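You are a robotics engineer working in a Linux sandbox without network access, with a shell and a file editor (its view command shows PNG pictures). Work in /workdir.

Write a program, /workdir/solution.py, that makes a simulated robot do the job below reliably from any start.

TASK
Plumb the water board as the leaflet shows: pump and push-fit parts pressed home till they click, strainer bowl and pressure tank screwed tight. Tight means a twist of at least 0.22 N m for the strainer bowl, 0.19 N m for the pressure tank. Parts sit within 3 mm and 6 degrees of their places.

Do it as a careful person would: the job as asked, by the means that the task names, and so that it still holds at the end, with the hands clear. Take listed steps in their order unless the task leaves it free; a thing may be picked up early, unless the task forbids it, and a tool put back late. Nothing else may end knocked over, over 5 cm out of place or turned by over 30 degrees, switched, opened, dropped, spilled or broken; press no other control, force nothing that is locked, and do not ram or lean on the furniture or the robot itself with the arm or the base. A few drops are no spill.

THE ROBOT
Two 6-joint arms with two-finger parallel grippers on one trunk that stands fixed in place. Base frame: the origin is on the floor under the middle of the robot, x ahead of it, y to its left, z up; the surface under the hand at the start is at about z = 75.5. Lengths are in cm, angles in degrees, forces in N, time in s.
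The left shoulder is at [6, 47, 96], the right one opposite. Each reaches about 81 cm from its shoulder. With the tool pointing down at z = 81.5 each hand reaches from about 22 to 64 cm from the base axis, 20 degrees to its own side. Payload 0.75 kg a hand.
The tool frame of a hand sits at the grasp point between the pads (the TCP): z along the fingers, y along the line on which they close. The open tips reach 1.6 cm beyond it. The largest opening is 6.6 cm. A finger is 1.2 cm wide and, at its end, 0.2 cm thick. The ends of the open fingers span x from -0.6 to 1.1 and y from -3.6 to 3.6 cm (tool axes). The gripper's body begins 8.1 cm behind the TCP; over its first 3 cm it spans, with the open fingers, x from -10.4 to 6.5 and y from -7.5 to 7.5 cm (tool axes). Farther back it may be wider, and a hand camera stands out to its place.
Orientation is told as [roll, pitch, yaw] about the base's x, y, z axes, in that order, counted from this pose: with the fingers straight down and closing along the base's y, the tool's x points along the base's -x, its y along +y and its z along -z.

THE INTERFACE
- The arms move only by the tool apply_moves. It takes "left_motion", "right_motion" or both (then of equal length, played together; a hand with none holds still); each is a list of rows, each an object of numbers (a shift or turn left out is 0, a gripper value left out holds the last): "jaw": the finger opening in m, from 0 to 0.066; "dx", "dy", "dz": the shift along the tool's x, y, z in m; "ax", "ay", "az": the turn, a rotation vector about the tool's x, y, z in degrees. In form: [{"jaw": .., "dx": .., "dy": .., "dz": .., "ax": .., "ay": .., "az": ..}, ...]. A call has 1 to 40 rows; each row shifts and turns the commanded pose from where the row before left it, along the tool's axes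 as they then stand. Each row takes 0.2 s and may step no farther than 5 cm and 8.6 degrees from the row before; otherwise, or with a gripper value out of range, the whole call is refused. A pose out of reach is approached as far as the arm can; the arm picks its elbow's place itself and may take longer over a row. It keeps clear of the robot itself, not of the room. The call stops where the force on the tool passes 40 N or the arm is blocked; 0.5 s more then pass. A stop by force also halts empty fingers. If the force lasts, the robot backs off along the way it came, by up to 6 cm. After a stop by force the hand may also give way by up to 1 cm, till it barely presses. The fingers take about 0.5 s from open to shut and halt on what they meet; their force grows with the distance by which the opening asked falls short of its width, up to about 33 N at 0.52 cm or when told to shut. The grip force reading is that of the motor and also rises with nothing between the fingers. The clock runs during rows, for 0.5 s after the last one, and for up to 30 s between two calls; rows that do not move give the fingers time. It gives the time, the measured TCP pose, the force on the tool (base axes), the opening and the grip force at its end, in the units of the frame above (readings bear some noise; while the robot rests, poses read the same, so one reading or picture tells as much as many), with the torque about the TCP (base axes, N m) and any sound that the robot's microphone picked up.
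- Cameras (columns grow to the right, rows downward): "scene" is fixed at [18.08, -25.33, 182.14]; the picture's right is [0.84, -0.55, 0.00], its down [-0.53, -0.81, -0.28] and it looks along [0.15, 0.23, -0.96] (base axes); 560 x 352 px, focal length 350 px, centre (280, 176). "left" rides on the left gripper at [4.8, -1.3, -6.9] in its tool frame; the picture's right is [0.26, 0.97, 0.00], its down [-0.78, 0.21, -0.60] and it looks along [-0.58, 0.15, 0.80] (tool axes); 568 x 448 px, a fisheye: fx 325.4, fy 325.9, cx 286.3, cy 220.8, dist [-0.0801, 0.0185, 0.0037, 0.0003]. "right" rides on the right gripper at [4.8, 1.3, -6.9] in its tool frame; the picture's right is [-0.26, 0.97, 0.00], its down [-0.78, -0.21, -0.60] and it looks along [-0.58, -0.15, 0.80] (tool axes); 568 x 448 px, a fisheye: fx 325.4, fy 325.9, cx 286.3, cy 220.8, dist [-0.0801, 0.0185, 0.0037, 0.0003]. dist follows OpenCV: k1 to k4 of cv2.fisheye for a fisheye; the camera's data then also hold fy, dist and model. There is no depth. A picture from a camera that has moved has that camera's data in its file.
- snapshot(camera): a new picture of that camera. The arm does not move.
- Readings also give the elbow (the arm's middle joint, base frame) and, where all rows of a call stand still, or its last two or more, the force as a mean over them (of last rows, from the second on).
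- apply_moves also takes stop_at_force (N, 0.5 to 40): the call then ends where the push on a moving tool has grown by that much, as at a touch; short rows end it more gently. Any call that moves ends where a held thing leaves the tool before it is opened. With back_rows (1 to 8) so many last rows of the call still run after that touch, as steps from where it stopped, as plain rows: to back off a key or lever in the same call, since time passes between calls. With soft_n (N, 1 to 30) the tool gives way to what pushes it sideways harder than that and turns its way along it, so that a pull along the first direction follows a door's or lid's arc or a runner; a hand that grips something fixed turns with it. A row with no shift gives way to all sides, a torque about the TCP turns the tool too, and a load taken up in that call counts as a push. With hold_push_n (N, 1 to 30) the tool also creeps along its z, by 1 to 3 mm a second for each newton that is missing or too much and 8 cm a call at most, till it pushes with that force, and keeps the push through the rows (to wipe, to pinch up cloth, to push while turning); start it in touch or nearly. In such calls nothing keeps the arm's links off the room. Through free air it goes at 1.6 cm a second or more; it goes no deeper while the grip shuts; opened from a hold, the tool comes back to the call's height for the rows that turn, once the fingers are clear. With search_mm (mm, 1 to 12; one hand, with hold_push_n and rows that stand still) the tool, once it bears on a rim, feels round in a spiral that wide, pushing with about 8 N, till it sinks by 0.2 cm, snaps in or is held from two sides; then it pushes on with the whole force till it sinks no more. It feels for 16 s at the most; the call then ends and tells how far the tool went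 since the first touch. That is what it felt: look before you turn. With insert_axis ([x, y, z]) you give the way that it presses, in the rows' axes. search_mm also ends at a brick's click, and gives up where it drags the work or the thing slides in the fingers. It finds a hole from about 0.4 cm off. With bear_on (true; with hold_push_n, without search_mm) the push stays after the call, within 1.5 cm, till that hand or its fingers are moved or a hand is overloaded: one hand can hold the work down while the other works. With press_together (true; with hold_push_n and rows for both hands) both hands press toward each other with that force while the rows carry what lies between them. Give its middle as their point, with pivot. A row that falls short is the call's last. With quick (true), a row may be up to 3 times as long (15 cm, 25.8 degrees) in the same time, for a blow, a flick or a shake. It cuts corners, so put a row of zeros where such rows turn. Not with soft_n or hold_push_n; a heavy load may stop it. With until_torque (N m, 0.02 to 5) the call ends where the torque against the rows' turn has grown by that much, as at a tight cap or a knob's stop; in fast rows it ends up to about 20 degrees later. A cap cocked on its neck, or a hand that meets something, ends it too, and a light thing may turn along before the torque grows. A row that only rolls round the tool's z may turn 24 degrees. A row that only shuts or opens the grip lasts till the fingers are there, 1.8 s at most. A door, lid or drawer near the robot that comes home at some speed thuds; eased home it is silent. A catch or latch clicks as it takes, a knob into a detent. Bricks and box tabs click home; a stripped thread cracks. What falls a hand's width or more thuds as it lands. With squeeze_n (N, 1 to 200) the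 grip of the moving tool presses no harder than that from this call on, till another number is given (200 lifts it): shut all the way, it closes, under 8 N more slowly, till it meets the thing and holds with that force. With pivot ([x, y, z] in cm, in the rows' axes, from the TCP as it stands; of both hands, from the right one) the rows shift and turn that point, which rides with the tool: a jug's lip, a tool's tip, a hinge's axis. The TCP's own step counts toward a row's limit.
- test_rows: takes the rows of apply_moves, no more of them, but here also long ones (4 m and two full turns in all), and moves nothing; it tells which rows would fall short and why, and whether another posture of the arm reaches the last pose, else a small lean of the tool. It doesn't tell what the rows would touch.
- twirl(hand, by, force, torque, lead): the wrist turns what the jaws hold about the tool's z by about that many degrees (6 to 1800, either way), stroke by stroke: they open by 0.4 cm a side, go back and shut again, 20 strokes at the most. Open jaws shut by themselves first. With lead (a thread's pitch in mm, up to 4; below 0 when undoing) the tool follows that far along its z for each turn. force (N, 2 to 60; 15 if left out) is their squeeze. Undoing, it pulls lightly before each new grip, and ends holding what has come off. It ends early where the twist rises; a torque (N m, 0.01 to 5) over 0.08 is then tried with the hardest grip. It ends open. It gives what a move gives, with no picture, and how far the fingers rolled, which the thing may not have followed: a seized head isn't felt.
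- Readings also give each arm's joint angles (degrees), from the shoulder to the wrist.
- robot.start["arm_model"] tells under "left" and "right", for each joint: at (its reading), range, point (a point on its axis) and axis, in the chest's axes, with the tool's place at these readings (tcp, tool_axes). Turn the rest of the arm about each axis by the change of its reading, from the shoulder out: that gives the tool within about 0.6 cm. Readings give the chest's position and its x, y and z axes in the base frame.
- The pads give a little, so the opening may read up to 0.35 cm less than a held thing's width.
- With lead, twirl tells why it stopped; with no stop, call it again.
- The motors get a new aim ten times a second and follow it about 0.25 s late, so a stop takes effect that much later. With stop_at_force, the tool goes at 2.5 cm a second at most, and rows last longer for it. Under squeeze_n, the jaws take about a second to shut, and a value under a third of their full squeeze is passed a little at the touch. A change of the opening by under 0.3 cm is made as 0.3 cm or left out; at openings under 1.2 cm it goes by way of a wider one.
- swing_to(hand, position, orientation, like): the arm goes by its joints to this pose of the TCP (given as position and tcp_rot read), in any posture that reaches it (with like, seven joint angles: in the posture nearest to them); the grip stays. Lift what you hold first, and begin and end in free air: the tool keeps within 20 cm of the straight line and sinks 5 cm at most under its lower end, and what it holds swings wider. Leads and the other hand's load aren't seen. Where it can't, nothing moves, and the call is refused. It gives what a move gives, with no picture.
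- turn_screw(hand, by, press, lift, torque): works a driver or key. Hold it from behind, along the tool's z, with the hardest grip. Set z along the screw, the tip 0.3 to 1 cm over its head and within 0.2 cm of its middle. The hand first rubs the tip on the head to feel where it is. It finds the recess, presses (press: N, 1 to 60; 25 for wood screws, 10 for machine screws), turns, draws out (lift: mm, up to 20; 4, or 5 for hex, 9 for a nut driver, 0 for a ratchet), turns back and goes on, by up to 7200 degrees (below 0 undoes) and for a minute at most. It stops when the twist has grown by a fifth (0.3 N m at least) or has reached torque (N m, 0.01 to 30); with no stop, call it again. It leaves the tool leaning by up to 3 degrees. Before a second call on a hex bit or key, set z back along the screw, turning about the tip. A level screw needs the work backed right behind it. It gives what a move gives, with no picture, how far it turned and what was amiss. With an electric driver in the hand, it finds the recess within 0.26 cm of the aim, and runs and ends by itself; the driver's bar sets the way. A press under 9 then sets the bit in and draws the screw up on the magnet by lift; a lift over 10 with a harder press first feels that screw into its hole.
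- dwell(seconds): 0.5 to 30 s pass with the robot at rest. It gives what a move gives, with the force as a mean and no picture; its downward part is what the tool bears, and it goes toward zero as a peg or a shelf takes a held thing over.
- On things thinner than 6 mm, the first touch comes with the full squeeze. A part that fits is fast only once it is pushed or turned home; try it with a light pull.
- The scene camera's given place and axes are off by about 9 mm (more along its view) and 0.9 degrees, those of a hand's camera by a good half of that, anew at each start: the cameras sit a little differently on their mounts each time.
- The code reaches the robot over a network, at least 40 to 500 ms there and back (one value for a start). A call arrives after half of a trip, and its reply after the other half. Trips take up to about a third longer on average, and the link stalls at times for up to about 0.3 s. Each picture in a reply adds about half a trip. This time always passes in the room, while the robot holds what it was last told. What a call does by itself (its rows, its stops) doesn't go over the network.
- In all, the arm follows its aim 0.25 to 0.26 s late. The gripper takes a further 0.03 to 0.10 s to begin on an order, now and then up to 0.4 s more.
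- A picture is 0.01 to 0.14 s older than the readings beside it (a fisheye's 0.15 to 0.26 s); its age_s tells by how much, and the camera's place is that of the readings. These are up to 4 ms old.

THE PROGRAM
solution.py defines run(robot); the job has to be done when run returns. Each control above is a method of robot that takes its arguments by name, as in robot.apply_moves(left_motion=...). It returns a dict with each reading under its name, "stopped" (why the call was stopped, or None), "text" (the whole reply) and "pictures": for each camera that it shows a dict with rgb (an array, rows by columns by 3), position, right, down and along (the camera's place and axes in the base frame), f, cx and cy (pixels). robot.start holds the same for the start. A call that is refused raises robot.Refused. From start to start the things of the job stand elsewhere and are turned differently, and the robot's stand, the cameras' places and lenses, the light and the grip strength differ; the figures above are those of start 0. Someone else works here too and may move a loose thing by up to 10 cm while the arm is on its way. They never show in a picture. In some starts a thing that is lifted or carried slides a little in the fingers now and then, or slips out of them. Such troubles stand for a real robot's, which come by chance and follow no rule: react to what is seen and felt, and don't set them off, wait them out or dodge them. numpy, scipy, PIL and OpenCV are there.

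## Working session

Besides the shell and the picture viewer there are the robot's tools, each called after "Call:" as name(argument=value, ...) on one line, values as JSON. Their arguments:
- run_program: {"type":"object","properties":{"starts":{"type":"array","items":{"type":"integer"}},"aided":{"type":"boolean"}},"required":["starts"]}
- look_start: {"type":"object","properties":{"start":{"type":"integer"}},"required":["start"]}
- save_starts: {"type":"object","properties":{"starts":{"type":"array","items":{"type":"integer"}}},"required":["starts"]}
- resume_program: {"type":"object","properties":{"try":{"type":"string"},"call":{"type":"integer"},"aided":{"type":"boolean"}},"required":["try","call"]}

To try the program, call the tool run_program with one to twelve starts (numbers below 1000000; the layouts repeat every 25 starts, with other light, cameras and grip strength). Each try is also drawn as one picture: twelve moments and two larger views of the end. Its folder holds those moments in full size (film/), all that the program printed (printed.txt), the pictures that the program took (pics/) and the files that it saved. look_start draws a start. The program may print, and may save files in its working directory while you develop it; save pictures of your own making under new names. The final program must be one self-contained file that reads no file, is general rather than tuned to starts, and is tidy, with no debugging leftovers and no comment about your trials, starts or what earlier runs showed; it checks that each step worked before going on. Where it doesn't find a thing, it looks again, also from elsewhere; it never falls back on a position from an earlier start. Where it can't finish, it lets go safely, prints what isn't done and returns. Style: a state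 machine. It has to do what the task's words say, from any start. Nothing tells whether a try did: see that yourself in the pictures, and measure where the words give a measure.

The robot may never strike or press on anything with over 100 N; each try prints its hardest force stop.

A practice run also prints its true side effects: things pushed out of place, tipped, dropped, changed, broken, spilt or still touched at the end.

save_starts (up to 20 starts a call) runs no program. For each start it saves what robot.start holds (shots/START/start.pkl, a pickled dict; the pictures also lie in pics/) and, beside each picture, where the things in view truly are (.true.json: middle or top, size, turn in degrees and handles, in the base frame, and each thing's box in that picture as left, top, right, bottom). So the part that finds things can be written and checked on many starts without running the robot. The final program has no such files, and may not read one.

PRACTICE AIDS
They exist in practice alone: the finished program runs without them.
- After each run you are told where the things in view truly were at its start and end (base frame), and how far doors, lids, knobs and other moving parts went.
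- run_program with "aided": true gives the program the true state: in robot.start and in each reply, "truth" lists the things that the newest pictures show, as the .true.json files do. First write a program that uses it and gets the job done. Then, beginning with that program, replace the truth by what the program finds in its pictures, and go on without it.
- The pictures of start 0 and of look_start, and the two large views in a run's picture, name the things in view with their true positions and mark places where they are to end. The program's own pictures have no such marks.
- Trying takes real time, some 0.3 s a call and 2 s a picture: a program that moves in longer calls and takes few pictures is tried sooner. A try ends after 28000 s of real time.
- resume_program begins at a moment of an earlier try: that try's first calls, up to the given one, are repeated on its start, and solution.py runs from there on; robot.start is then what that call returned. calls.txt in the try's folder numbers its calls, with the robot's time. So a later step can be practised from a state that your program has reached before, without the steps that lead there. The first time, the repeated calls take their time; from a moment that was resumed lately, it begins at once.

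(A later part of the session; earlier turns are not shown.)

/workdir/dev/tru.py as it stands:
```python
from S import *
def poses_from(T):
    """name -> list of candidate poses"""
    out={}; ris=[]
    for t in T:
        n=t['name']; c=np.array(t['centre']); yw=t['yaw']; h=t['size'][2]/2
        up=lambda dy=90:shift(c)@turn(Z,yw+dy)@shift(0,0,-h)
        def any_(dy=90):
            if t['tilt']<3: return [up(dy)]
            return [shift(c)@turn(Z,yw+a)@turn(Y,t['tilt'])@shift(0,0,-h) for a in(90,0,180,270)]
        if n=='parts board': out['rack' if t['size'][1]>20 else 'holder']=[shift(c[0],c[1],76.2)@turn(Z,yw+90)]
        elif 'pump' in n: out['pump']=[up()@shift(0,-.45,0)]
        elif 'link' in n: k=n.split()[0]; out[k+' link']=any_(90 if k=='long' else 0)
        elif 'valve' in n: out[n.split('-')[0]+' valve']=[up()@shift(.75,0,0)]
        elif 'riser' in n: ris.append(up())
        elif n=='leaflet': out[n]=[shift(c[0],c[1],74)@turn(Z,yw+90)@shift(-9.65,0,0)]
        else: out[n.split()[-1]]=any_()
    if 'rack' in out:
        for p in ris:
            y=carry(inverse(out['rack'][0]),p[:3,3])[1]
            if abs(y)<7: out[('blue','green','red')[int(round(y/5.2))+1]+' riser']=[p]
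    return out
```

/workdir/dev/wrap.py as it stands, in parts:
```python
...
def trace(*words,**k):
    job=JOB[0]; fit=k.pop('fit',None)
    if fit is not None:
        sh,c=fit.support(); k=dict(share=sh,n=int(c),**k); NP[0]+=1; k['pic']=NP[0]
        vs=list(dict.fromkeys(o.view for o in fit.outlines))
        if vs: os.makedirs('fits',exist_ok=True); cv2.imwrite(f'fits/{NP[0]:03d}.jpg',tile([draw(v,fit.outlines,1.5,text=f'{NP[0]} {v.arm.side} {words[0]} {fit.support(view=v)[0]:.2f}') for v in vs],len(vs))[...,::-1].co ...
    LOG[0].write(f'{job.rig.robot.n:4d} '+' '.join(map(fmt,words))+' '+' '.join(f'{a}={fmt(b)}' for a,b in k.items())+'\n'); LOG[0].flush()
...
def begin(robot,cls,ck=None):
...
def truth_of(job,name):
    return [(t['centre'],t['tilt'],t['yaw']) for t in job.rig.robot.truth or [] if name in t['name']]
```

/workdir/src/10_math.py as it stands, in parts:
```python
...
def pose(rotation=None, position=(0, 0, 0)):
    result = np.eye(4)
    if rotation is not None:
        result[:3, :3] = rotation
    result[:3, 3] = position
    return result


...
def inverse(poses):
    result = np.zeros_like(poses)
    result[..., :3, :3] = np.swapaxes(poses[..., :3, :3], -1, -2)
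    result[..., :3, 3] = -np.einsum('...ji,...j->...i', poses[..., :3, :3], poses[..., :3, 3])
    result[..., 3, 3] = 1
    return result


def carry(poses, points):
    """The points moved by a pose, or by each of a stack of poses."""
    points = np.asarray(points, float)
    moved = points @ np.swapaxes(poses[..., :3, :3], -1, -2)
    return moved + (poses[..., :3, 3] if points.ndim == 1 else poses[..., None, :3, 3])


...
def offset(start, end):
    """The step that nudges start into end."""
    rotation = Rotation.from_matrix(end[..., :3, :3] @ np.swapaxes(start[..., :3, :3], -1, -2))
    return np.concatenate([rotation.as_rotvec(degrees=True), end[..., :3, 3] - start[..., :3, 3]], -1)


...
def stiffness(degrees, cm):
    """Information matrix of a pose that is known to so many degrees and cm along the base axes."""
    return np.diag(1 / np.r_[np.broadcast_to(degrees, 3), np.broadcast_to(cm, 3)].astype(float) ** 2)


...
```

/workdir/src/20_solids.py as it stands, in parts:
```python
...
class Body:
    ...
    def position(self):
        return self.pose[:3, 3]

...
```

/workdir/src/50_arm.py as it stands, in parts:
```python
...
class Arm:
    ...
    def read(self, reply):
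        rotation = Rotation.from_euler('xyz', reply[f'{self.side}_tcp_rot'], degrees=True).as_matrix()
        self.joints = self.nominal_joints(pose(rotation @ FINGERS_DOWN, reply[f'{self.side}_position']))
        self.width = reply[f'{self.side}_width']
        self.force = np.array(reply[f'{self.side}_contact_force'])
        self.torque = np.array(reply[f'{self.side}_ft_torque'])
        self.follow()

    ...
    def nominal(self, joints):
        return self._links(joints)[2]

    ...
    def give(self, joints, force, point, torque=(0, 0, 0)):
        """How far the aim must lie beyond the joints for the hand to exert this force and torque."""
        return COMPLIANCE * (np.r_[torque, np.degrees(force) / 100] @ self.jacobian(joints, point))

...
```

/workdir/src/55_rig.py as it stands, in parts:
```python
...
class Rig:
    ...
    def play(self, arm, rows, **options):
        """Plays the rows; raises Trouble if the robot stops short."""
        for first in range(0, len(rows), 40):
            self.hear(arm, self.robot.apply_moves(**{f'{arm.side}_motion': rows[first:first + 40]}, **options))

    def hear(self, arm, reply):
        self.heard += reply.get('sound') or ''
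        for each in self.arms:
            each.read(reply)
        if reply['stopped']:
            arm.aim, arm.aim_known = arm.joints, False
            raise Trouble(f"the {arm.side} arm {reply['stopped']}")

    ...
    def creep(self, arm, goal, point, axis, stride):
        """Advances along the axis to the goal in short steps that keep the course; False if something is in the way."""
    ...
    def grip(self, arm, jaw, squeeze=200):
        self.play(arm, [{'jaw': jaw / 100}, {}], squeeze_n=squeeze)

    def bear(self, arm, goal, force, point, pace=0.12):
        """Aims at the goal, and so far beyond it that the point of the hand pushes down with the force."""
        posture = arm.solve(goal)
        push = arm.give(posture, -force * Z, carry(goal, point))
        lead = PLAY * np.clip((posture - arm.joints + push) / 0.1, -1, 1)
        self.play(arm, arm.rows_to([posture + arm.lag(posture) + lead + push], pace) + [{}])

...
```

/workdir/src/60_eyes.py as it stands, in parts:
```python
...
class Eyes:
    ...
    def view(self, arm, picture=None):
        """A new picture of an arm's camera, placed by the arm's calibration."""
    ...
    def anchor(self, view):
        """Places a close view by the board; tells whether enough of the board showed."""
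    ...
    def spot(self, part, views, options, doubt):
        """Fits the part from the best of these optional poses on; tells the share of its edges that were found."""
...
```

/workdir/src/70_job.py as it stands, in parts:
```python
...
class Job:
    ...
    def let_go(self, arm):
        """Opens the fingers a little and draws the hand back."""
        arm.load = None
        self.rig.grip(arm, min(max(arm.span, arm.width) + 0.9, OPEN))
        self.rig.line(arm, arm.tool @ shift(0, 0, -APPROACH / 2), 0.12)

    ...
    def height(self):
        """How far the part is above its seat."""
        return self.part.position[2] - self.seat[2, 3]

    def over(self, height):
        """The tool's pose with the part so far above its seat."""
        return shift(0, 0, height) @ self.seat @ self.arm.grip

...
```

```bash
cd /workdir; cut -c1-190 runs/018_start0/log.txt | grep -v "anchor\|settle" | head -220; grep -n "heard" runs/018_start0/moves.txt | cut -c1-250
```

```text
   0 == survey None t=0.00 cpu=0.35
  42 == choose None t=46.20 cpu=23.10
  42 == pick pump t=46.20 cpu=23.11
  44 spot share=0.68 n=170 step=[-0.33 0.28 0.27 -0.04 0.05 0.08] pic=1
  46 spot share=0.59 n=141 step=[-0.21 -0.22 -0.20 0.08 0.01 0.01] pic=2
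  48 creep mark=1.60 miss=[-0.06 0.10 -0.02] F=[2.10 2.40 5.80]
  49 creep mark=0.70 miss=[-0.04 -0.05 0.05] F=[2.00 0.80 4.90]
  50 creep mark=0 miss=[0.15 0.12 0.01] F=[-2.50 -2.40 3.30]
  52 gripped miss=[-0.01 0.08 0.12] width=4.80 wanted=4.88
  53 == inspect pump t=84.90 cpu=23.85
  54 spot share=0.59 n=72 step=[0.33 0.17 0.15 0.07 -0.15 0.00] pic=3
  54 == align pump t=84.90 cpu=23.97
  58 spot share=0.61 n=116 step=[-0.55 -0.16 -0.32 -0.00 -0.02 -0.00] pic=6
  67 spot share=0.52 n=151 step=[0.06 -0.29 -0.04 0.02 -0.01 0.01] pic=9
  69 == enter pump t=101.70 cpu=25.13
  69 start h=1.20 xy=[-0.03 -0.04] tilt=[0.07 0.10 -0.13] F=[-10.90 -16.00 -3.60] w=4.80 s=False
  70 creep mark=0.90 miss=[-0.20 -0.28 -0.24] F=[-3.30 -4.30 -1.70]
  71 creep mark=0.60 miss=[-0.13 -0.18 -0.23] F=[2.30 4.60 -1.50]
  72 creep mark=0.30 miss=[-0.17 -0.23 -0.48] F=[-0.60 -1.90 2.60]
  72 crept False h=0.78 xy=[0.17 0.23] tilt=[0.35 -0.41 -0.04] F=[-0.60 -1.90 2.60] w=4.80 s=False
  73 F4 h=0.72 xy=[0.17 0.20] tilt=[0.34 -0.41 -0.14] F=[5.20 5.70 2.20] w=4.80 s=False
  74 F8 h=0.67 xy=[0.10 0.16] tilt=[0.24 -0.32 -0.43] F=[1.50 1.50 5.60] w=4.80 s=False
  75 F12 h=0.52 xy=[0.05 0.11] tilt=[0.15 -0.22 -0.73] F=[2.70 4.20 10.40] w=4.80 s=False
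  76 F16 h=0.43 xy=[0.02 0.09] tilt=[0.26 -0.02 -0.52] F=[-6.00 -10.40 18.40] w=4.80 s=False
  77 F20 h=0.38 xy=[0.00 0.08] tilt=[0.26 -0.01 -0.42] F=[-7.30 -10.70 21.10] w=4.80 s=False
  78 F24 h=0.36 xy=[0.02 0.04] tilt=[0.26 -0.01 -0.42] F=[1.40 2.30 29.40] w=4.80 s=False
  79 F28 h=0.35 xy=[0.02 0.04] tilt=[0.26 -0.01 -0.42] F=[-7.00 -11.30 30.40] w=4.80 s=False
  80 F31 h=0.34 xy=[0.03 0.04] tilt=[0.26 -0.01 -0.42] F=[0.60 -2.00 34.80] w=4.80 s=False
  81 F34 h=0.31 xy=[0.04 0.05] tilt=[0.36 -0.01 -0.32] F=[4.10 4.40 38.90] w=4.80 s=False
  82 relaxed h=0.50 xy=[-0.02 0.15] tilt=[0.36 -0.02 -0.32] F=[-1.50 -2.20 -12.50] w=4.80 s=False
  85 spot share=0.73 n=143 step=[3.91 -0.16 -0.09 0.06 0.40 -0.02] pic=11
  85 final h=0.48 xy=[0.03 0.55] tilt=[4.28 -0.17 -0.41] F=[-0.70 -0.60 -6.60] w=5.79 s=False
  85 [([38.5, -3.0, 79.1], 4, -91.0)] 
  85 == choose pump t=122.30 cpu=25.41
  85 == pick screen t=122.30 cpu=25.42
  87 spot share=0.97 n=79 step=[-1.06 -0.65 -0.01 0.12 -0.19 -0.00] pic=12
  89 spot share=0.95 n=76 step=[-0.49 -0.38 -0.00 0.02 -0.05 0.04] pic=13
  92 creep mark=1.62 miss=[0.02 0.06 -0.11] F=[3.10 -1.40 4.50]
  93 creep mark=0.72 miss=[-0.04 -0.08 -0.01] F=[1.80 -2.40 4.30]
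  94 creep mark=0 miss=[0.11 -0.14 0.10] F=[2.70 -2.60 5.00]
  97 gripped miss=[-0.08 -0.03 0.07] width=2.28 wanted=2.30
  98 == inspect screen t=141.20 cpu=26.07
  99 spot share=0.79 n=18 step=[-0.76 -0.52 -0.20 0.27 0.07 0.25] pic=14
  99 == align screen t=141.20 cpu=26.15
 104 spot share=0.68 n=29 step=[0.17 0.22 -0.14 0.13 -0.00 -0.28] pic=17
 110 spot share=0.73 n=28 step=[-0.05 -1.00 0.02 0.05 -0.00 0.04] pic=20
 117 == enter screen t=164.20 cpu=26.97
 117 start h=1.40 xy=[0.01 0.02] tilt=[0.59 0.16 -0.09] F=[-5.90 5.60 1.90] w=2.28 s=False
 118 creep mark=1.10 miss=[-0.12 0.12 -0.09] F=[3.30 -2.80 3.20]
 119 creep mark=0.80 miss=[-0.03 0.05 -0.03] F=[1.20 -1.80 4.90]
 120 creep mark=0.50 miss=[-0.08 0.01 -0.28] F=[1.70 -0.50 10.80]
 121 creep mark=0.20 miss=[-0.11 -0.01 -0.50] F=[-1.80 4.60 12.50]
 121 crept False h=0.70 xy=[0.11 0.01] tilt=[-0.21 -0.14 0.06] F=[-1.80 4.60 12.50] w=2.28 s=False
 124 spot share=0.99 n=74 step=[-0.29 0.38 -0.00 -0.14 -0.05 -0.52] pic=22
 124 final h=0.18 xy=[-0.03 -0.04] tilt=[-0.50 0.24 0.06] F=[-1.30 0.20 -7.50] w=3.18 s=False
 124 [([36.0, 16.0, 80.2], 0, -96.0)] 
 124 == choose screen t=173.00 cpu=27.19
 124 == pick ring t=173.00 cpu=27.19
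 126 spot share=1.00 n=70 step=[-0.08 -0.20 0.29 0.02 0.12 0.02] pic=23
 128 spot share=0.98 n=75 step=[-0.13 0.32 0.30 0.04 -0.02 0.16] pic=24
 131 creep mark=1.57 miss=[-0.17 0.07 -0.05] F=[1.60 -2.30 4.70]
 132 creep mark=0.67 miss=[-0.06 -0.05 0.13] F=[-1.40 -0.30 4.80]
 133 creep mark=0 miss=[-0.16 0.01 -0.17] F=[2.20 -1.40 9.30]
 137 gripped miss=[-0.15 0.06 -0.17] width=6.03 wanted=5.00
 137 TROUBLE the fingers missed the ring 
 137 == choose ring t=190.80 cpu=27.66
 137 == pick short link t=190.80 cpu=27.66
 139 spot share=0.83 n=92 step=[-0.79 0.25 -0.20 -0.11 -0.02 0.16] pic=25
 141 spot share=0.85 n=95 step=[-0.09 0.12 -0.05 -0.03 -0.03 -0.00] pic=26
 145 creep mark=1.72 miss=[0.02 -0.05 -0.08] F=[-10.00 -3.20 3.80]
 146 creep mark=0.82 miss=[0.09 0.11 0.13] F=[-12.10 -3.10 3.20]
 147 creep mark=0 miss=[0.09 -0.01 0.08] F=[-13.60 -3.80 3.60]
 151 gripped miss=[-0.14 0.00 0.05] width=1.05 wanted=1.16
 152 == inspect short link t=213.70 cpu=28.95
 153 spot share=0.74 n=43 step=[-0.72 -0.88 0.26 0.10 -0.07 0.02] pic=27
 153 == align short link t=213.70 cpu=29.03
 157 spot share=0.69 n=110 step=[-0.44 0.23 -0.26 -0.00 -0.04 -0.03] pic=30
 166 spot share=0.66 n=98 step=[-0.79 1.61 0.05 -0.13 -0.06 -0.01] pic=33
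 173 == enter short link t=237.90 cpu=30.24
 173 start h=2.56 xy=[0.09 0.09] tilt=[1.25 -0.86 -0.19] F=[12.30 14.20 2.50] w=1.05 s=False
 174 creep mark=2.26 miss=[0.08 0.18 -0.01] F=[9.40 10.10 0.90]
 175 creep mark=1.96 miss=[-0.03 0.25 -0.03] F=[-11.20 -14.40 9.50]
 176 creep mark=1.66 miss=[-0.00 0.11 -0.29] F=[-10.40 -12.30 11.70]
 177 creep mark=1.36 miss=[-0.05 -0.05 -0.53] F=[-2.90 -3.30 13.40]
 177 crept False h=1.89 xy=[0.05 0.05] tilt=[0.51 -0.38 0.04] F=[-2.90 -3.30 13.40] w=1.02 s=False
 178 F4 h=1.86 xy=[0.03 0.18] tilt=[0.41 -0.38 0.02] F=[-8.00 -10.20 12.60] w=1.02 s=False
 179 F8 h=1.84 xy=[0.05 0.06] tilt=[0.22 -0.26 -0.03] F=[-7.80 -9.60 15.60] w=1.02 s=False
 180 F12 h=1.80 xy=[0.05 0.19] tilt=[0.50 -0.49 0.04] F=[-4.30 -4.80 22.90] w=1.02 s=False
 181 F16 h=1.79 xy=[0.04 0.16] tilt=[0.42 -0.28 0.02] F=[-13.00 -15.60 26.60] w=1.02 s=False
 182 F20 h=1.76 xy=[0.03 0.16] tilt=[0.32 -0.27 -0.01] F=[-1.10 -1.00 31.60] w=1.02 s=False
 183 F24 h=1.71 xy=[0.02 -0.04] tilt=[-0.04 0.06 -0.09] F=[-10.90 -11.60 34.50] w=1.02 s=False
 184 the right arm stopped in row 3 (right hand): the force on the tool passed its li 
 187 spot share=0.12 n=11 step=[-3.36 -0.57 2.02 0.23 0.19 -0.24] pic=35
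 187 final h=1.58 xy=[0.19 0.17] tilt=[-3.39 -0.31 1.92] F=[14.90 17.30 -3.20] w=2.04 s=False
 187 [([46.1, 6.5, 79.1], 152, 61.0)] 
 187 == choose short link t=254.40 cpu=30.48
 187 == pick long link t=254.40 cpu=30.48
 190 spot share=0.94 n=102 step=[-0.46 0.10 0.46 -0.27 -0.10 0.16] pic=36
 192 spot share=0.86 n=102 step=[0.24 -0.19 -0.03 0.02 0.10 -0.04] pic=37
 198 creep mark=1.74 miss=[-0.04 0.07 0.12] F=[-2.60 -0.90 3.50]
 199 creep mark=0.84 miss=[-0.17 0.12 0.06] F=[0.80 0.00 5.00]
 200 creep mark=0 miss=[-0.01 -0.08 -0.04] F=[2.90 1.40 5.50]
 201 gripped miss=[-0.08 -0.02 -0.02] width=1.05 wanted=1.16
 202 == inspect long link t=278.10 cpu=31.73
 203 spot share=0.67 n=38 step=[0.17 -0.18 -0.35 0.07 -0.22 -0.02] pic=38
 203 == align long link t=278.10 cpu=31.81
 207 spot share=0.73 n=87 step=[0.63 0.96 0.15 -0.08 0.03 0.04] pic=41
 216 spot share=0.74 n=108 step=[-0.03 -0.18 -0.07 0.01 -0.02 0.03] pic=44
 223 == enter long link t=300.60 cpu=32.93
 223 start h=2.19 xy=[-0.10 -0.16] tilt=[-0.02 -0.08 -0.29] F=[-0.30 0.30 -5.80] w=1.05 s=False
 224 creep mark=1.89 miss=[-0.00 -0.05 -0.29] F=[-1.20 0.20 -2.60]
 225 creep mark=1.59 miss=[-0.07 -0.30 -0.58] F=[8.80 15.80 0.00]
 225 crept False h=2.16 xy=[0.07 0.30] tilt=[1.07 -0.41 0.06] F=[8.80 15.80 0.00] w=1.05 s=False
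 226 F4 h=1.68 xy=[-0.04 -0.13] tilt=[-0.40 0.43 -0.21] F=[-11.50 -20.70 0.00] w=1.05 s=False
 227 F8 h=0.41 xy=[-0.09 -0.24] tilt=[-0.60 0.45 0.01] F=[4.30 6.70 4.30] w=1.05 s=False
 228 F12 h=0.25 xy=[0.03 -0.08] tilt=[-0.11 0.13 -0.04] F=[2.00 1.40 21.30] w=1.05 s=False
 229 F16 h=0.23 xy=[0.05 -0.09] tilt=[-0.31 0.04 0.04] F=[-11.10 -21.80 20.60] w=1.05 s=False
 230 F20 h=0.14 xy=[0.05 -0.13] tilt=[-0.21 0.04 0.05] F=[-8.10 -17.10 23.30] w=1.05 s=['snap']
 231 relaxed h=0.18 xy=[0.01 -0.14] tilt=[-0.21 0.04 0.05] F=[0.30 1.50 -11.80] w=1.05 s=False
 234 spot share=0.95 n=103 step=[-0.90 -1.16 0.05 0.04 0.07 0.02] pic=46
 234 final h=0.20 xy=[0.05 -0.07] tilt=[-1.11 -1.12 0.10] F=[-0.40 -1.10 -7.10] w=2.04 s=False
 234 [([34.0, 5.5, 80.5], 0, -90.0)] 
 234 == choose long link t=316.30 cpu=33.20
 234 == pick gauge t=316.30 cpu=33.21
 236 spot share=0.84 n=47 step=[-3.65 -5.99 -1.43 0.14 -0.14 -0.10] pic=47
 238 spot share=0.83 n=46 step=[-1.10 -1.39 -6.80 0.10 -0.18 -0.04] pic=48
 242 creep mark=1.65 miss=[-0.22 -0.04 -0.13] F=[3.10 -0.20 3.90]
 243 creep mark=0.75 miss=[-0.21 0.02 -0.19] F=[2.60 1.20 4.50]
 244 creep mark=0 miss=[-0.26 -0.03 -0.22] F=[4.30 0.70 5.20]
 248 gripped miss=[0.11 0.01 0.08] width=4.02 wanted=4.20
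 249 == inspect gauge t=340.30 cpu=33.79
 250 spot share=0.52 n=25 step=[-3.73 -3.55 -0.73 0.46 0.18 -0.12] pic=49
 250 == align gauge t=340.30 cpu=33.87
 255 spot share=0.48 n=47 step=[1.93 -4.95 -0.02 0.36 0.18 0.38] pic=52
 260 spot share=0.50 n=51 step=[0.35 1.35 0.20 -0.09 0.01 -0.02] pic=55
 263 == enter gauge t=363.40 cpu=35.35
 263 start h=2.14 xy=[0.03 -0.02] tilt=[-0.24 -0.03 0.10] F=[20.70 -20.20 -5.50] w=4.02 s=False
 264 creep mark=1.84 miss=[-0.10 0.03 -0.31] F=[15.00 -13.60 -3.00]
 265 creep mark=1.54 miss=[-0.12 -0.00 -0.34] F=[18.60 -16.90 -3.90]
 266 creep mark=1.24 miss=[-0.15 -0.01 -0.45] F=[17.40 -16.10 -4.30]
 267 creep mark=0.94 miss=[-0.15 0.07 -0.60] F=[18.00 -15.20 -1.30]
 267 crept False h=1.54 xy=[0.15 -0.07] tilt=[-0.80 -1.00 0.22] F=[18.00 -15.20 -1.30] w=4.02 s=False
 268 F4 h=1.51 xy=[-0.02 0.24] tilt=[0.22 -0.09 -0.12] F=[-13.70 11.90 7.70] w=4.02 s=False
 269 F8 h=1.49 xy=[0.00 0.23] tilt=[0.19 -0.02 0.02] F=[4.70 -1.80 15.80] w=4.02 s=False
 270 F12 h=1.49 xy=[0.00 0.23] tilt=[0.05 0.02 -0.03] F=[-1.00 2.50 18.60] w=4.02 s=False
 271 F16 h=1.48 xy=[0.01 0.24] tilt=[0.15 0.06 -0.04] F=[-4.40 6.40 21.50] w=4.02 s=False
 272 F20 h=1.41 xy=[0.01 0.26] tilt=[-0.02 0.16 -0.15] F=[15.30 -11.00 29.20] w=4.02 s=False
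 273 F24 h=-0.22 xy=[-0.35 0.82] tilt=[1.71 0.95 -0.35] F=[-11.50 12.40 25.00] w=3.63 s=False
 274 F28 h=-1.17 xy=[-0.38 0.67] tilt=[1.82 0.17 -0.92] F=[5.10 -5.90 29.40] w=3.51 s=False
 275 F31 h=-1.84 xy=[-0.53 0.80] tilt=[1.99 0.52 -0.78] F=[13.00 -15.50 27.70] w=3.33 s=False
 276 the left arm stopped in row 3 (left hand): the force on the tool passed its limi 
 279 spot share=0.50 n=30 step=[4.49 -6.73 -0.35 0.42 0.49 0.66] pic=57
 279 final h=-1.64 xy=[-0.24 1.42] tilt=[6.91 -6.29 -1.40] F=[18.80 -17.40 -4.10] w=5.16 s=False
 279 [([50.4, -3.6, 81.3], 19, 32.0)] 
 279 == choose gauge t=384.20 cpu=35.69
 279 == pick green riser t=384.20 cpu=35.69
 282 spot share=0.07 n=2 step=[-0.03 0.04 0.03 -0.13 0.31 -0.03] pic=58
 282 TROUBLE the green riser is not in its place 
 282 == choose green riser t=390.50 cpu=36.39
 282 == pick green valve t=390.50 cpu=36.39
 284 spot share=0.25 n=31 step=[-4.52 -1.85 1.08 0.80 0.06 -0.25] pic=59
 284 TROUBLE the green valve is not in its place 
 284 == choose green valve t=392.70 cpu=36.95
174:230 right 3 t309.4 [33.84, 6.47, 82.69] F[-8.1, -17.1, 23.3] T[0.21, -0.07, 0.05] w1.05 g33.2 None {"right joints allow a turn about the tool's z of": [200.0, -140.0], 'heard': 'snap', 'stops so far': '1, the hardest at 40 N'}
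```

View /workdir/runs/018_start0/film.png

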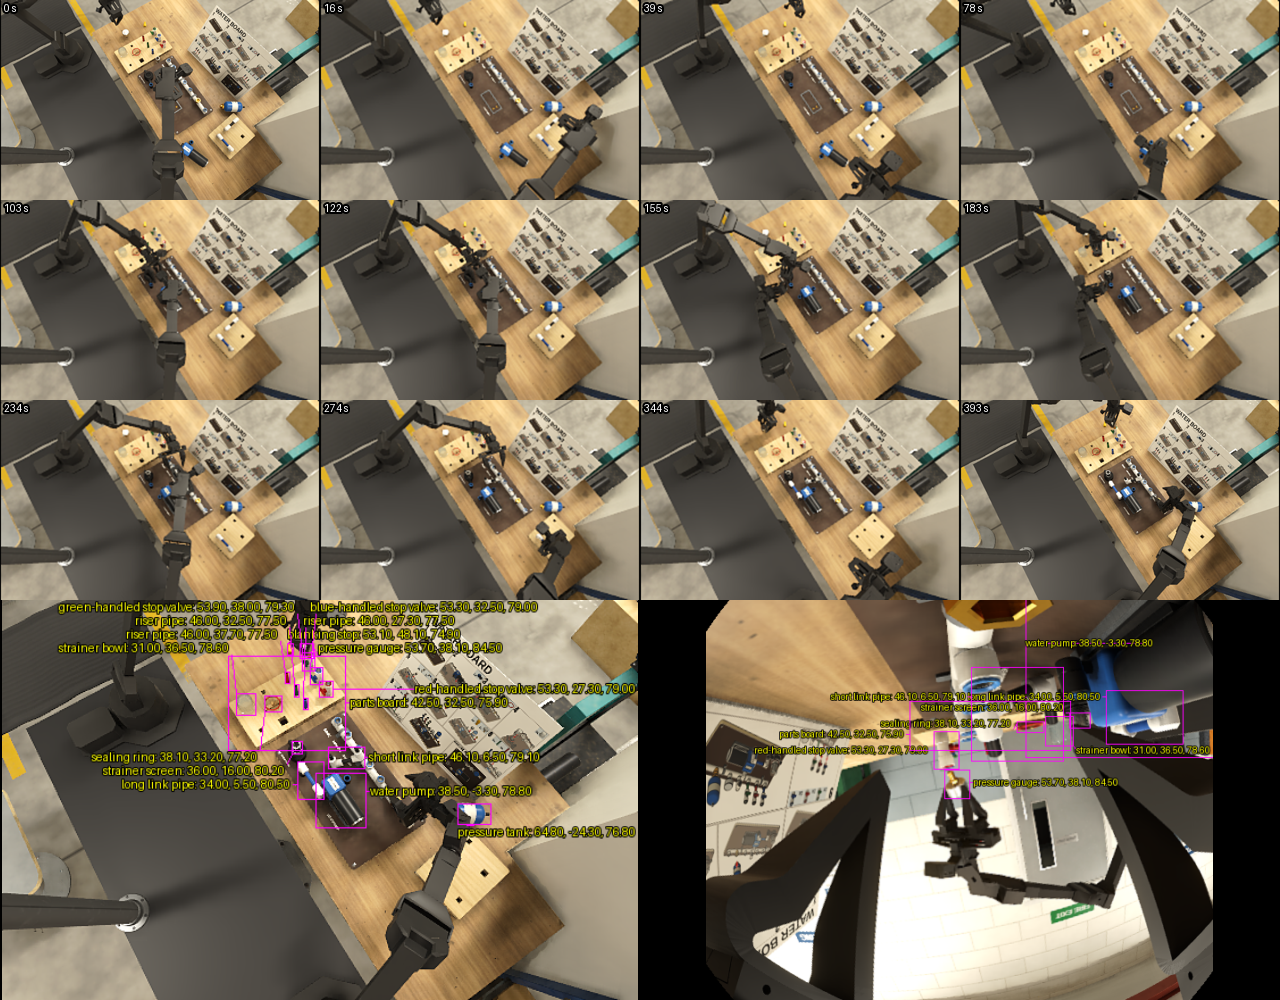

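```bash
cd /workdir; grep "settle\|creep\|anchor" runs/018_start0/log.txt | awk '($1>=56&&$1<=72)||($1>=155&&$1<=177)||($1>=205&&$1<=226)||($1>=238&&$1<=267)' | cut -c1-170
```

```text
  58 anchor share=0.74 n=105 step=[0.07 -0.27 0.04 -0.10 -0.11 -0.08] pic=4
  58 anchor share=0.61 n=261 step=[0.11 -0.26 0.10 -0.05 0.38 -0.13] pic=5
  59 settle miss=[-0.04 -0.02 -0.38] tilt=0.10 strain=[-0.09 1.43 0.42 0.03 -0.64 -0.16] trim=[0.09 -0.44 -0.01 0.05 0.08 0.02]
  60 settle miss=[-0.02 -0.02 -0.32] tilt=0.28 strain=[0.14 1.20 0.30 -0.11 -0.38 -0.07] trim=[0.12 -0.33 0.23 -0.01 -0.30 0.25]
  61 settle miss=[-0.01 -0.07 -0.11] tilt=0.17 strain=[0.11 1.17 0.23 -0.09 -0.23 0.12] trim=[0.12 -0.29 0.30 -0.04 -0.32 0.13]
  62 settle miss=[0.06 0.02 0.07] tilt=0.19 strain=[0.11 1.14 0.16 -0.11 -0.20 -0.11] trim=[0.12 -0.29 0.21 -0.10 -0.27 0.26]
  63 settle miss=[0.04 0.13 0.09] tilt=0.33 strain=[0.04 1.15 -0.27 0.00 0.22 0.11] trim=[0.12 -0.28 0.04 0.10 -0.26 0.12]
  64 settle miss=[0.14 0.04 0.18] tilt=0.24 strain=[-0.13 1.13 -0.30 0.02 0.29 -0.19] trim=[0.11 -0.28 -0.20 -0.03 -0.11 0.06]
  67 anchor share=0.73 n=107 step=[0.07 -0.28 -0.03 -0.10 -0.09 -0.07] pic=7
  67 anchor share=0.56 n=215 step=[0.22 -0.29 0.16 -0.05 0.34 -0.09] pic=8
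  68 settle miss=[0.06 0.01 0.06] tilt=0.15 strain=[-0.12 1.20 -0.03 -0.06 -0.05 -0.04] trim=[0.11 -0.28 -0.44 0.06 0.02 0.16]
  69 settle miss=[0.03 0.04 0.10] tilt=0.18 strain=[-0.07 1.15 -0.26 -0.12 0.27 0.16] trim=[0.11 -0.28 -0.58 -0.03 0.14 0.14]
  70 creep mark=0.90 miss=[-0.20 -0.28 -0.24] F=[-3.30 -4.30 -1.70]
  71 creep mark=0.60 miss=[-0.13 -0.18 -0.23] F=[2.30 4.60 -1.50]
  72 creep mark=0.30 miss=[-0.17 -0.23 -0.48] F=[-0.60 -1.90 2.60]
 157 anchor share=0.81 n=85 step=[-0.27 -0.02 -0.13 -0.01 0.13 -0.00] pic=28
 157 anchor share=0.67 n=248 step=[-0.09 -0.03 0.17 0.05 0.55 -0.30] pic=29
 158 settle miss=[0.14 0.19 0.21] tilt=0.68 strain=[-0.12 0.89 0.40 0.10 -0.84 -0.10] trim=[-0.01 -0.06 -0.06 0.09 0.34 0.08]
 159 settle miss=[0.04 0.11 -0.05] tilt=0.49 strain=[-0.04 0.93 -0.18 0.05 -0.33 0.14] trim=[-0.01 -0.06 -0.01 0.01 0.09 0.00]
 160 settle miss=[0.02 0.08 0.50] tilt=0.33 strain=[0.15 1.03 0.02 -0.12 -0.03 -0.16] trim=[0.05 -0.35 -0.42 -0.07 0.52 0.02]
 161 settle miss=[0.13 0.19 0.49] tilt=0.61 strain=[0.14 1.13 -0.53 -0.08 0.42 0.14] trim=[0.06 -0.35 -1.18 -0.06 0.99 -0.05]
 162 settle miss=[0.13 0.05 -0.21] tilt=0.60 strain=[0.08 1.08 -0.03 -0.09 -0.05 -0.16] trim=[0.06 -0.35 -0.78 -0.08 0.36 -0.03]
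 163 settle miss=[-0.09 -0.11 -0.21] tilt=0.29 strain=[-0.14 1.15 0.26 -0.05 -0.20 -0.10] trim=[0.05 -0.34 -0.65 -0.08 0.40 0.14]
 166 anchor share=0.81 n=72 step=[-0.36 0.45 -0.16 0.16 0.24 0.17] pic=31
 166 anchor share=0.70 n=207 step=[-0.08 0.01 0.19 0.05 0.52 -0.32] pic=32
 167 settle miss=[-0.21 -0.11 -0.86] tilt=0.35 strain=[0.18 -0.90 1.35 -0.03 -1.27 0.19] trim=[0.01 -0.43 -1.05 -0.08 0.73 0.08]
 168 settle miss=[-0.22 -0.19 -0.90] tilt=0.70 strain=[0.13 -1.00 0.54 0.10 -0.47 0.09] trim=[0.02 -0.07 -0.26 -0.03 0.13 0.08]
 169 settle miss=[-0.09 -0.16 -0.42] tilt=1.00 strain=[0.10 -1.00 0.20 0.08 -0.14 -0.22] trim=[0.02 0.28 -0.27 -0.02 0.33 -0.03]
 170 settle miss=[-0.10 -0.21 -0.39] tilt=1.35 strain=[-0.14 -1.02 0.22 0.07 -0.13 -0.20] trim=[-0.01 0.57 -0.22 -0.02 0.53 -0.09]
 171 settle miss=[-0.10 -0.22 -0.39] tilt=1.44 strain=[-0.14 -0.95 0.34 0.02 -0.24 -0.22] trim=[-0.04 0.57 0.11 -0.02 0.48 -0.20]
 172 settle miss=[-0.11 -0.14 -0.38] tilt=1.44 strain=[-0.10 -1.04 0.29 -0.10 -0.23 -0.19] trim=[-0.04 0.82 0.33 -0.07 0.45 -0.25]
 174 creep mark=2.26 miss=[0.08 0.18 -0.01] F=[9.40 10.10 0.90]
 175 creep mark=1.96 miss=[-0.03 0.25 -0.03] F=[-11.20 -14.40 9.50]
 176 creep mark=1.66 miss=[-0.00 0.11 -0.29] F=[-10.40 -12.30 11.70]
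 177 creep mark=1.36 miss=[-0.05 -0.05 -0.53] F=[-2.90 -3.30 13.40]
 207 anchor share=0.39 n=28 step=[0.01 0.06 -0.08 -0.00 -0.04 0.05] pic=39
 207 anchor share=0.57 n=122 step=[-0.19 -0.09 0.26 0.24 0.47 -0.12] pic=40
 208 settle miss=[0.11 0.04 -0.09] tilt=0.41 strain=[0.19 1.57 -0.45 -0.43 0.07 0.60] trim=[-0.09 -0.16 0.06 0.28 0.21 -0.23]
 209 settle miss=[0.17 0.09 0.04] tilt=0.36 strain=[0.09 1.22 -0.36 -0.08 0.25 0.24] trim=[-0.17 0.01 -0.30 0.29 0.28 -0.08]
 210 settle miss=[0.08 0.05 -0.09] tilt=0.20 strain=[-0.16 1.14 -0.12 -0.05 0.08 0.14] trim=[-0.23 -0.02 -0.12 0.37 -0.06 -0.15]
 211 settle miss=[-0.06 -0.11 -0.08] tilt=0.31 strain=[-0.11 1.16 -0.08 0.03 -0.16 -0.12] trim=[-0.19 0.01 -0.12 0.24 0.08 -0.03]
 212 settle miss=[0.09 0.17 0.38] tilt=0.38 strain=[0.15 1.11 0.00 -0.15 0.33 0.24] trim=[-0.13 0.01 -0.58 0.09 0.33 0.14]
 213 settle miss=[0.09 0.11 0.06] tilt=0.50 strain=[0.11 1.17 -0.29 -0.08 0.21 0.03] trim=[-0.13 0.06 -0.79 0.09 0.31 -0.18]
 216 anchor share=0.39 n=27 step=[0.00 0.01 -0.06 -0.02 -0.09 0.02] pic=42
 216 anchor share=0.61 n=124 step=[-0.21 -0.01 0.24 0.25 0.45 -0.12] pic=43
 217 settle miss=[-0.18 -0.24 -0.85] tilt=0.76 strain=[-0.16 -0.66 0.87 0.24 -0.64 -0.13] trim=[-0.13 -0.01 -0.48 0.08 0.38 -0.17]
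 218 settle miss=[-0.24 -0.13 -0.40] tilt=0.76 strain=[-0.10 -0.69 0.44 0.12 -0.33 -0.10] trim=[-0.07 -0.01 0.08 0.17 0.11 -0.01]
 219 settle miss=[-0.01 0.06 0.13] tilt=0.34 strain=[0.14 -0.65 0.09 0.08 -0.13 0.22] trim=[-0.04 -0.01 -0.18 0.16 0.32 0.10]
 220 settle miss=[0.04 0.07 0.12] tilt=0.27 strain=[0.11 -0.66 -0.26 0.10 0.24 0.19] trim=[-0.04 -0.01 -0.32 0.20 0.38 0.15]
 221 settle miss=[0.16 0.18 0.11] tilt=0.12 strain=[0.04 -0.64 -0.27 0.09 0.14 0.15] trim=[-0.04 -0.01 -0.48 0.22 0.19 0.11]
 222 settle miss=[0.08 -0.08 0.21] tilt=0.62 strain=[-0.15 -0.61 -0.35 0.04 -0.02 -0.13] trim=[-0.08 -0.01 -0.83 0.12 0.66 0.20]
 224 creep mark=1.89 miss=[-0.00 -0.05 -0.29] F=[-1.20 0.20 -2.60]
 225 creep mark=1.59 miss=[-0.07 -0.30 -0.58] F=[8.80 15.80 0.00]
 238 settle miss=[-0.12 0.01 -1.10] tilt=6.62 strain=[-0.24 -0.19 -0.23 -0.20 -0.44 0.22] trim=[0.14 -0.14 0.30 0.30 -0.05 -0.59]
 239 settle miss=[0.16 0.14 -0.18] tilt=0.83 strain=[0.11 -0.10 0.17 -0.16 -0.39 -0.00] trim=[0.09 -0.14 0.22 0.12 -0.44 -0.20]
 240 settle miss=[0.12 0.15 -0.11] tilt=0.47 strain=[-0.17 1.29 -0.36 -0.14 0.32 0.22] trim=[-0.00 0.19 -0.14 -0.02 -0.20 -0.07]
 241 settle miss=[0.12 0.07 0.00] tilt=0.20 strain=[-0.19 1.21 -0.30 -0.04 0.28 0.09] trim=[-0.13 0.32 -0.38 0.06 -0.06 -0.27]
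 242 creep mark=1.65 miss=[-0.22 -0.04 -0.13] F=[3.10 -0.20 3.90]
 243 creep mark=0.75 miss=[-0.21 0.02 -0.19] F=[2.60 1.20 4.50]
 244 creep mark=0 miss=[-0.26 -0.03 -0.22] F=[4.30 0.70 5.20]
 244 settle miss=[-0.26 -0.03 -0.22] tilt=0.29 strain=[0.14 1.34 0.58 0.01 -0.41 0.13] trim=[-0.13 0.32 -0.38 0.06 -0.06 -0.27]
 245 settle miss=[-0.25 -0.03 -0.21] tilt=0.29 strain=[0.14 1.20 0.31 0.10 -0.29 -0.19] trim=[-0.12 0.45 -0.12 0.10 -0.23 -0.32]
 246 settle miss=[-0.15 -0.05 -0.08] tilt=0.29 strain=[0.14 1.18 0.24 0.10 -0.20 -0.18] trim=[-0.09 0.53 -0.04 0.13 -0.18 -0.35]
 255 anchor share=0.64 n=107 step=[0.32 -0.19 0.06 0.53 0.31 -0.01] pic=50
 255 anchor share=0.69 n=169 step=[0.18 -0.09 0.10 -0.06 -0.08 -0.13] pic=51
 256 settle miss=[-0.15 -0.06 -0.15] tilt=0.59 strain=[-0.20 0.98 0.58 0.95 -0.27 -0.72] trim=[-0.06 0.45 -0.06 0.09 -0.32 -0.01]
 257 settle miss=[-0.16 -0.05 -0.15] tilt=0.59 strain=[-0.14 0.93 0.35 0.30 -0.30 -0.28] trim=[-0.09 0.45 0.29 0.61 -0.50 -0.27]
 258 settle miss=[-0.02 0.00 -0.02] tilt=0.26 strain=[-0.14 0.89 0.25 0.14 -0.25 -0.25] trim=[-0.11 0.45 0.40 0.75 -0.56 -0.45]
 260 anchor share=0.61 n=85 step=[0.25 -0.12 0.01 0.62 0.31 -0.04] pic=53
 260 anchor share=0.64 n=150 step=[0.29 -0.09 0.17 -0.01 -0.10 -0.14] pic=54
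 261 settle miss=[0.04 -0.00 0.28] tilt=0.66 strain=[0.05 -1.56 0.61 0.42 -0.38 -1.02] trim=[-0.11 0.45 0.40 0.75 -0.56 -0.45]
 262 settle miss=[0.08 -0.00 0.19] tilt=0.46 strain=[-0.14 -1.19 0.19 0.09 -0.19 -0.27] trim=[-0.14 0.35 0.36 0.76 -0.56 -0.70]
 263 settle miss=[-0.03 0.02 0.06] tilt=0.26 strain=[-0.08 -1.11 0.06 -0.03 -0.07 -0.07] trim=[-0.14 0.44 0.04 0.51 -0.21 -0.46]
 264 creep mark=1.84 miss=[-0.10 0.03 -0.31] F=[15.00 -13.60 -3.00]
 265 creep mark=1.54 miss=[-0.12 -0.00 -0.34] F=[18.60 -16.90 -3.90]
 266 creep mark=1.24 miss=[-0.15 -0.01 -0.45] F=[17.40 -16.10 -4.30]
 267 creep mark=0.94 miss=[-0.15 0.07 -0.60] F=[18.00 -15.20 -1.30]
```

```bash
cd /workdir; python3 - <<'E'
p='src/55_rig.py'; s=open(p).read()
s=s.replace("reply.get('sound')","reply.get('heard')")
s=s.replace("""        self.play(arm, [{'jaw': jaw / 100}, {}], squeeze_n=squeeze)
""","""        \"\"\"Works the fingers, and waits till they are at rest.\"\"\"
        for _ in range(8):
            before = arm.width
            self.play(arm, [{'jaw': jaw / 100}] + [{}] * (1 if squeeze > 8 else 4), squeeze_n=squeeze)
            if squeeze > 8 or abs(arm.width - before) < 0.04:
                return
""")
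open(p,'w').write(s)
E
cat > dev/exp.py <<'E'
from wrap import *
import wrap as W
import traceback
class J(Job):
    def enter(self):
        arm,part,rig=self.arm,self.part,self.rig; tip=carry(inverse(arm.grip),(0,0,0))
        def show(tag):
            trace(tag,h=self.height(),xy=part.position[:2]-self.seat[:2,3],tilt=offset(self.seat,part.pose)[:3],F=arm.force,w=arm.width,s=rig.heard); rig.heard=''
        show('start')
        ok=rig.creep(arm,self.over(0),tip,-Z,.3); show(f'crept {ok}')
        try:
          if part.joint=='push':
            rig.play(arm,[{}]*5,hold_push_n=10,search_mm=5,insert_axis=(arm.nominal(arm.aim)[:3,:3].T@-Z).tolist()); show('search')
            trace(str({k:v for k,v in rig.robot.last.items() if not k.startswith(('left','right','chest')) and k not in('text','pictures','truth')}),truth_of(self,part.name.split()[0]))
            rig.play(arm,[{}]*2); show('after')
            q=arm.joints; at=carry(arm.tool,tip); arm.aim=q+arm.lag(q)+PLAY*(0,1,0,0,0,0)+arm.give(q,-max(arm.force[2]-4,0)*Z,at); arm.aim_known=False
            for F in (12,16,20,24,27,30,33,36):
                rig.bear(arm,self.over(max(self.height()-.1,0)),F,tip); h=rig.heard; show(f'F{F}')
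                if h and 'link' not in part.name: break
                if F>=30 and part.name!='pump': break
            rig.bear(arm,arm.tool,0,tip); show('relaxed')
        except Trouble as e: trace(str(e)[:80],rig.heard)
        self.let_go(arm)
        v=self.eyes.view(arm); self.eyes.anchor(v); self.eyes.spot(part,[v],part.pose[None],stiffness(3,.3)); show('final'); trace(truth_of(self,part.name.split()[0]))
        part.fitted=True
        return self.choose
def run(robot):
    job,state=begin(robot,J,('018_start0',69)); state=getattr(job,state)
    for p in job.parts: p.fitted=p.name in('bowl','tank','stop','blue riser','blue valve','red riser','red valve')
    while state:
        W.enter(job,state)
        try: state=state()
        except Trouble as e:
            trace('TROUBLE',str(e)); job.part.fitted=True
            if job.arm and job.arm.load: break
            state=job.choose
E
```

```text
(no output)
```

Call:
resume_program(try="018_start0", call=69, aided=true)

```text
start 0: the program ran to its end; ended at 346 s after 162 calls; force stops 1, the hardest at 40 N; side effects: water gauge is still touched; water gauge does not stay where it was left; picture: runs/019_start0/film.png
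truly, at the start (base frame, cm): sealing ring middle [38.0, 33.0, 77.2], turned -90.0 degrees; strainer screen middle [46.2, 22.2, 76.0], turned -139.0 degrees; water pump middle [32.1, -33.2, 77.2], turned -70.0 degrees; strainer bowl middle [31.0, 36.5, 78.6], turned -90.0 degrees; long link pipe middle [49.1, -37.1, 77.0], turned -83.0 degrees; short link pipe middle [57.7, -31.5, 77.0], turned -83.0 degrees; pressure tank middle [64.8, -24.3, 76.8], turned -35.0 degrees; pressure gauge middle [39.3, 47.3, 76.4], turned -74.0 degrees; blanking stop middle [53.1, 48.1, 74.9], turned 56.0 degrees; riser pipe middle [46.0, 27.3, 77.5], turned -90.0 degrees; riser pipe middle [46.0, 37.7, 77.5], turned -90.0 degrees; riser pipe middle [46.0, 32.5, 77.5], turned -90.0 degrees; blue-handled stop valve middle [53.3, 32.5, 79.0], turned -90.0 degrees; red-handled stop valve middle [53.3, 27.3, 79.0], turned -90.0 degrees; green-handled stop valve middle [53.3, 37.7, 79.0], turned -90.0 degrees; parts board middle [42.5, 32.5, 75.9], turned -90.0 degrees
truly, at the end (base frame, cm): sealing ring middle [38.1, 33.3, 77.2], turned -91.0 degrees; strainer screen middle [36.0, 16.1, 80.2], turned -96.0 degrees; water pump middle [38.5, -3.3, 78.8], turned -90.0 degrees; strainer bowl middle [31.0, 36.5, 78.6], turned -90.0 degrees; long link pipe middle [34.0, 5.5, 80.6], turned -90.0 degrees; short link pipe middle [47.2, 0.9, 82.2], turned -88.0 degrees; pressure tank middle [64.8, -24.3, 76.8], turned -35.0 degrees; pressure gauge middle [50.8, -4.5, 86.3], turned 32.0 degrees; blanking stop middle [53.1, 48.1, 74.9], turned 56.0 degrees; riser pipe middle [46.0, 27.3, 77.5], turned -90.0 degrees; riser pipe middle [46.0, 37.7, 77.5], turned -90.0 degrees; blue-handled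 stop valve middle [53.4, 32.5, 79.0], turned -90.0 degrees; red-handled stop valve middle [53.4, 27.3, 79.0], turned -90.0 degrees; green-handled stop valve middle [53.4, 37.7, 79.0], turned -90.0 degrees; leaflet middle [77.4, -1.0, 87.3], turned -83.0 degrees; parts board middle [55.0, -36.4, 75.1], turned -83.0 degrees
```

```bash
cd /workdir; cut -c1-330 runs/019_start0/log.txt | grep -v "anchor\|settle\|creep\|== choose\|== insp" | head -120; grep -n "heard" runs/019_start0/moves.txt | cut -c1-250
```

```text
  69 == enter pump t=101.70 cpu=0.39
  69 start h=1.20 xy=[-0.03 -0.04] tilt=[0.07 0.10 -0.13] F=[-10.90 -16.00 -3.60] w=4.80 s=
  73 crept False h=0.73 xy=[0.18 0.22] tilt=[0.34 -0.41 -0.14] F=[-2.40 -3.20 4.90] w=4.80 s=
  74 the right arm stopped in row 5 (right hand): the force on the tool passed its li  
  77 spot share=0.73 n=141 step=[3.62 -0.31 0.23 0.02 0.37 0.07] pic=2
  77 final h=0.50 xy=[0.04 0.66] tilt=[4.50 -0.03 -0.27] F=[-0.80 -1.30 -7.10] w=5.79 s=
  77 [([38.5, -2.8, 79.1], 4, -91.0)] 
  77 == pick screen t=120.30 cpu=0.69
  79 spot share=0.97 n=76 step=[-1.13 -1.08 -0.51 0.17 -0.23 -0.01] pic=3
  81 spot share=0.94 n=75 step=[-0.44 -0.12 -0.05 0.01 -0.04 0.04] pic=4
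  90 gripped miss=[0.00 0.01 0.06] width=2.28 wanted=2.30
  92 spot share=0.61 n=13 step=[-1.17 -0.65 -0.10 0.28 0.06 0.30] pic=5
  92 == align screen t=141.80 cpu=1.47
  98 spot share=0.65 n=27 step=[-0.05 -0.31 -0.07 0.11 -0.01 -0.12] pic=8
 105 spot share=0.73 n=30 step=[-0.02 -0.35 0.02 0.00 0.00 0.06] pic=11
 112 == enter screen t=166.50 cpu=2.40
 112 start h=1.35 xy=[-0.05 0.08] tilt=[0.15 0.22 -0.06] F=[-7.40 8.10 1.70] w=2.28 s=
 117 crept True h=0.20 xy=[0.05 -0.03] tilt=[-0.14 -0.06 -0.01] F=[-6.10 7.70 6.20] w=2.28 s=
 120 spot share=0.99 n=73 step=[0.18 -0.32 0.01 -0.03 0.11 -0.09] pic=13
 120 final h=0.11 xy=[0.01 0.08] tilt=[0.05 -0.39 -0.01] F=[-1.10 0.70 -6.60] w=3.18 s=
 120 [([36.0, 16.1, 80.2], 0, -96.0)] 
 120 == pick ring t=176.40 cpu=2.65
 122 spot share=0.99 n=76 step=[-0.13 0.13 -0.15 0.03 0.12 0.13] pic=14
 124 spot share=0.99 n=77 step=[-0.02 0.25 -0.98 0.05 0.00 0.07] pic=15
 130 gripped miss=[-0.04 0.07 -0.19] width=5.79 wanted=5.00
 130 TROUBLE the fingers missed the ring 
 130 == pick short link t=193.20 cpu=3.10
 132 spot share=0.85 n=96 step=[-0.75 0.24 -0.22 -0.14 -0.04 0.18] pic=16
 134 spot share=0.83 n=93 step=[-0.11 0.07 0.04 0.02 -0.00 -0.03] pic=17
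 143 gripped miss=[-0.03 0.00 0.01] width=1.05 wanted=1.16
 145 spot share=0.72 n=42 step=[-0.20 -0.61 0.14 0.00 -0.04 0.02] pic=18
 145 == align short link t=215.60 cpu=4.52
 149 spot share=0.65 n=109 step=[-0.28 0.14 -0.14 0.00 -0.03 -0.03] pic=21
 158 spot share=0.67 n=98 step=[-0.25 -0.04 0.03 0.00 -0.02 0.01] pic=24
 165 == enter short link t=239.20 cpu=5.80
 165 start h=2.15 xy=[-0.21 -0.16] tilt=[-0.58 0.34 0.07] F=[-7.40 -9.80 2.00] w=1.05 s=
 167 crept False h=2.06 xy=[0.04 0.09] tilt=[0.26 -0.42 0.33] F=[11.80 13.80 13.50] w=1.02 s=
 168 the right arm stopped in row 5 (right hand): it sank and bears again, or is held  
 171 spot share=0.94 n=109 step=[-2.54 10.68 1.47 -0.36 -0.36 0.34] pic=26
 171 final h=1.95 xy=[-0.01 -0.10] tilt=[-0.98 10.09 1.61] F=[16.20 19.40 -2.40] w=2.10 s=
 171 [([47.2, 0.9, 82.2], 10, -88.0)] 
 171 == pick long link t=254.00 cpu=6.01
 174 spot share=0.96 n=102 step=[-0.47 0.19 0.10 -0.19 -0.02 0.15] pic=27
 176 spot share=0.89 n=101 step=[0.11 -0.29 -0.09 0.01 0.00 -0.01] pic=28
 187 gripped miss=[-0.03 0.07 -0.03] width=1.05 wanted=1.16
 189 spot share=0.60 n=34 step=[0.80 -0.91 -0.20 0.11 -0.12 -0.03] pic=29
 189 == align long link t=277.40 cpu=7.49
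 193 spot share=0.65 n=96 step=[-0.29 0.09 0.03 -0.01 -0.04 0.00] pic=32
 201 spot share=0.69 n=96 step=[0.26 -0.30 0.02 0.02 0.02 0.00] pic=35
 208 == enter long link t=297.60 cpu=8.66
 208 start h=2.35 xy=[0.07 0.02] tilt=[0.45 -0.41 -0.06] F=[9.80 15.80 0.10] w=1.05 s=
 210 crept False h=2.24 xy=[-0.02 0.17] tilt=[1.15 -0.53 0.13] F=[11.80 21.50 2.80] w=1.05 s=
 211 the right arm stopped in row 5 (right hand): it sank and bears again, or is held  
 214 spot share=0.95 n=99 step=[-2.57 -0.07 -0.13 -0.32 0.17 -0.25] pic=37
 214 final h=0.33 xy=[0.01 -0.06] tilt=[-0.93 -1.09 -0.23] F=[10.50 19.90 -2.60] w=2.04 s=
 214 [([34.0, 5.5, 80.6], 0, -90.0)] 
 214 == pick gauge t=310.50 cpu=8.90
 216 spot share=0.73 n=42 step=[-3.48 -6.97 -4.32 0.15 -0.20 -0.05] pic=38
 218 spot share=0.72 n=40 step=[-1.40 -1.76 -5.19 0.22 -0.16 -0.01] pic=39
 223 gripped miss=[0.09 -0.01 0.10] width=4.02 wanted=4.20
 225 spot share=0.46 n=22 step=[-1.62 -5.65 -0.57 0.57 0.22 -0.14] pic=40
 225 == align gauge t=331.30 cpu=9.53
 231 spot share=0.59 n=56 step=[-14.64 -2.94 1.54 -0.11 -0.87 0.40] pic=43
 231 TROUBLE a straight move is out of reach 
```

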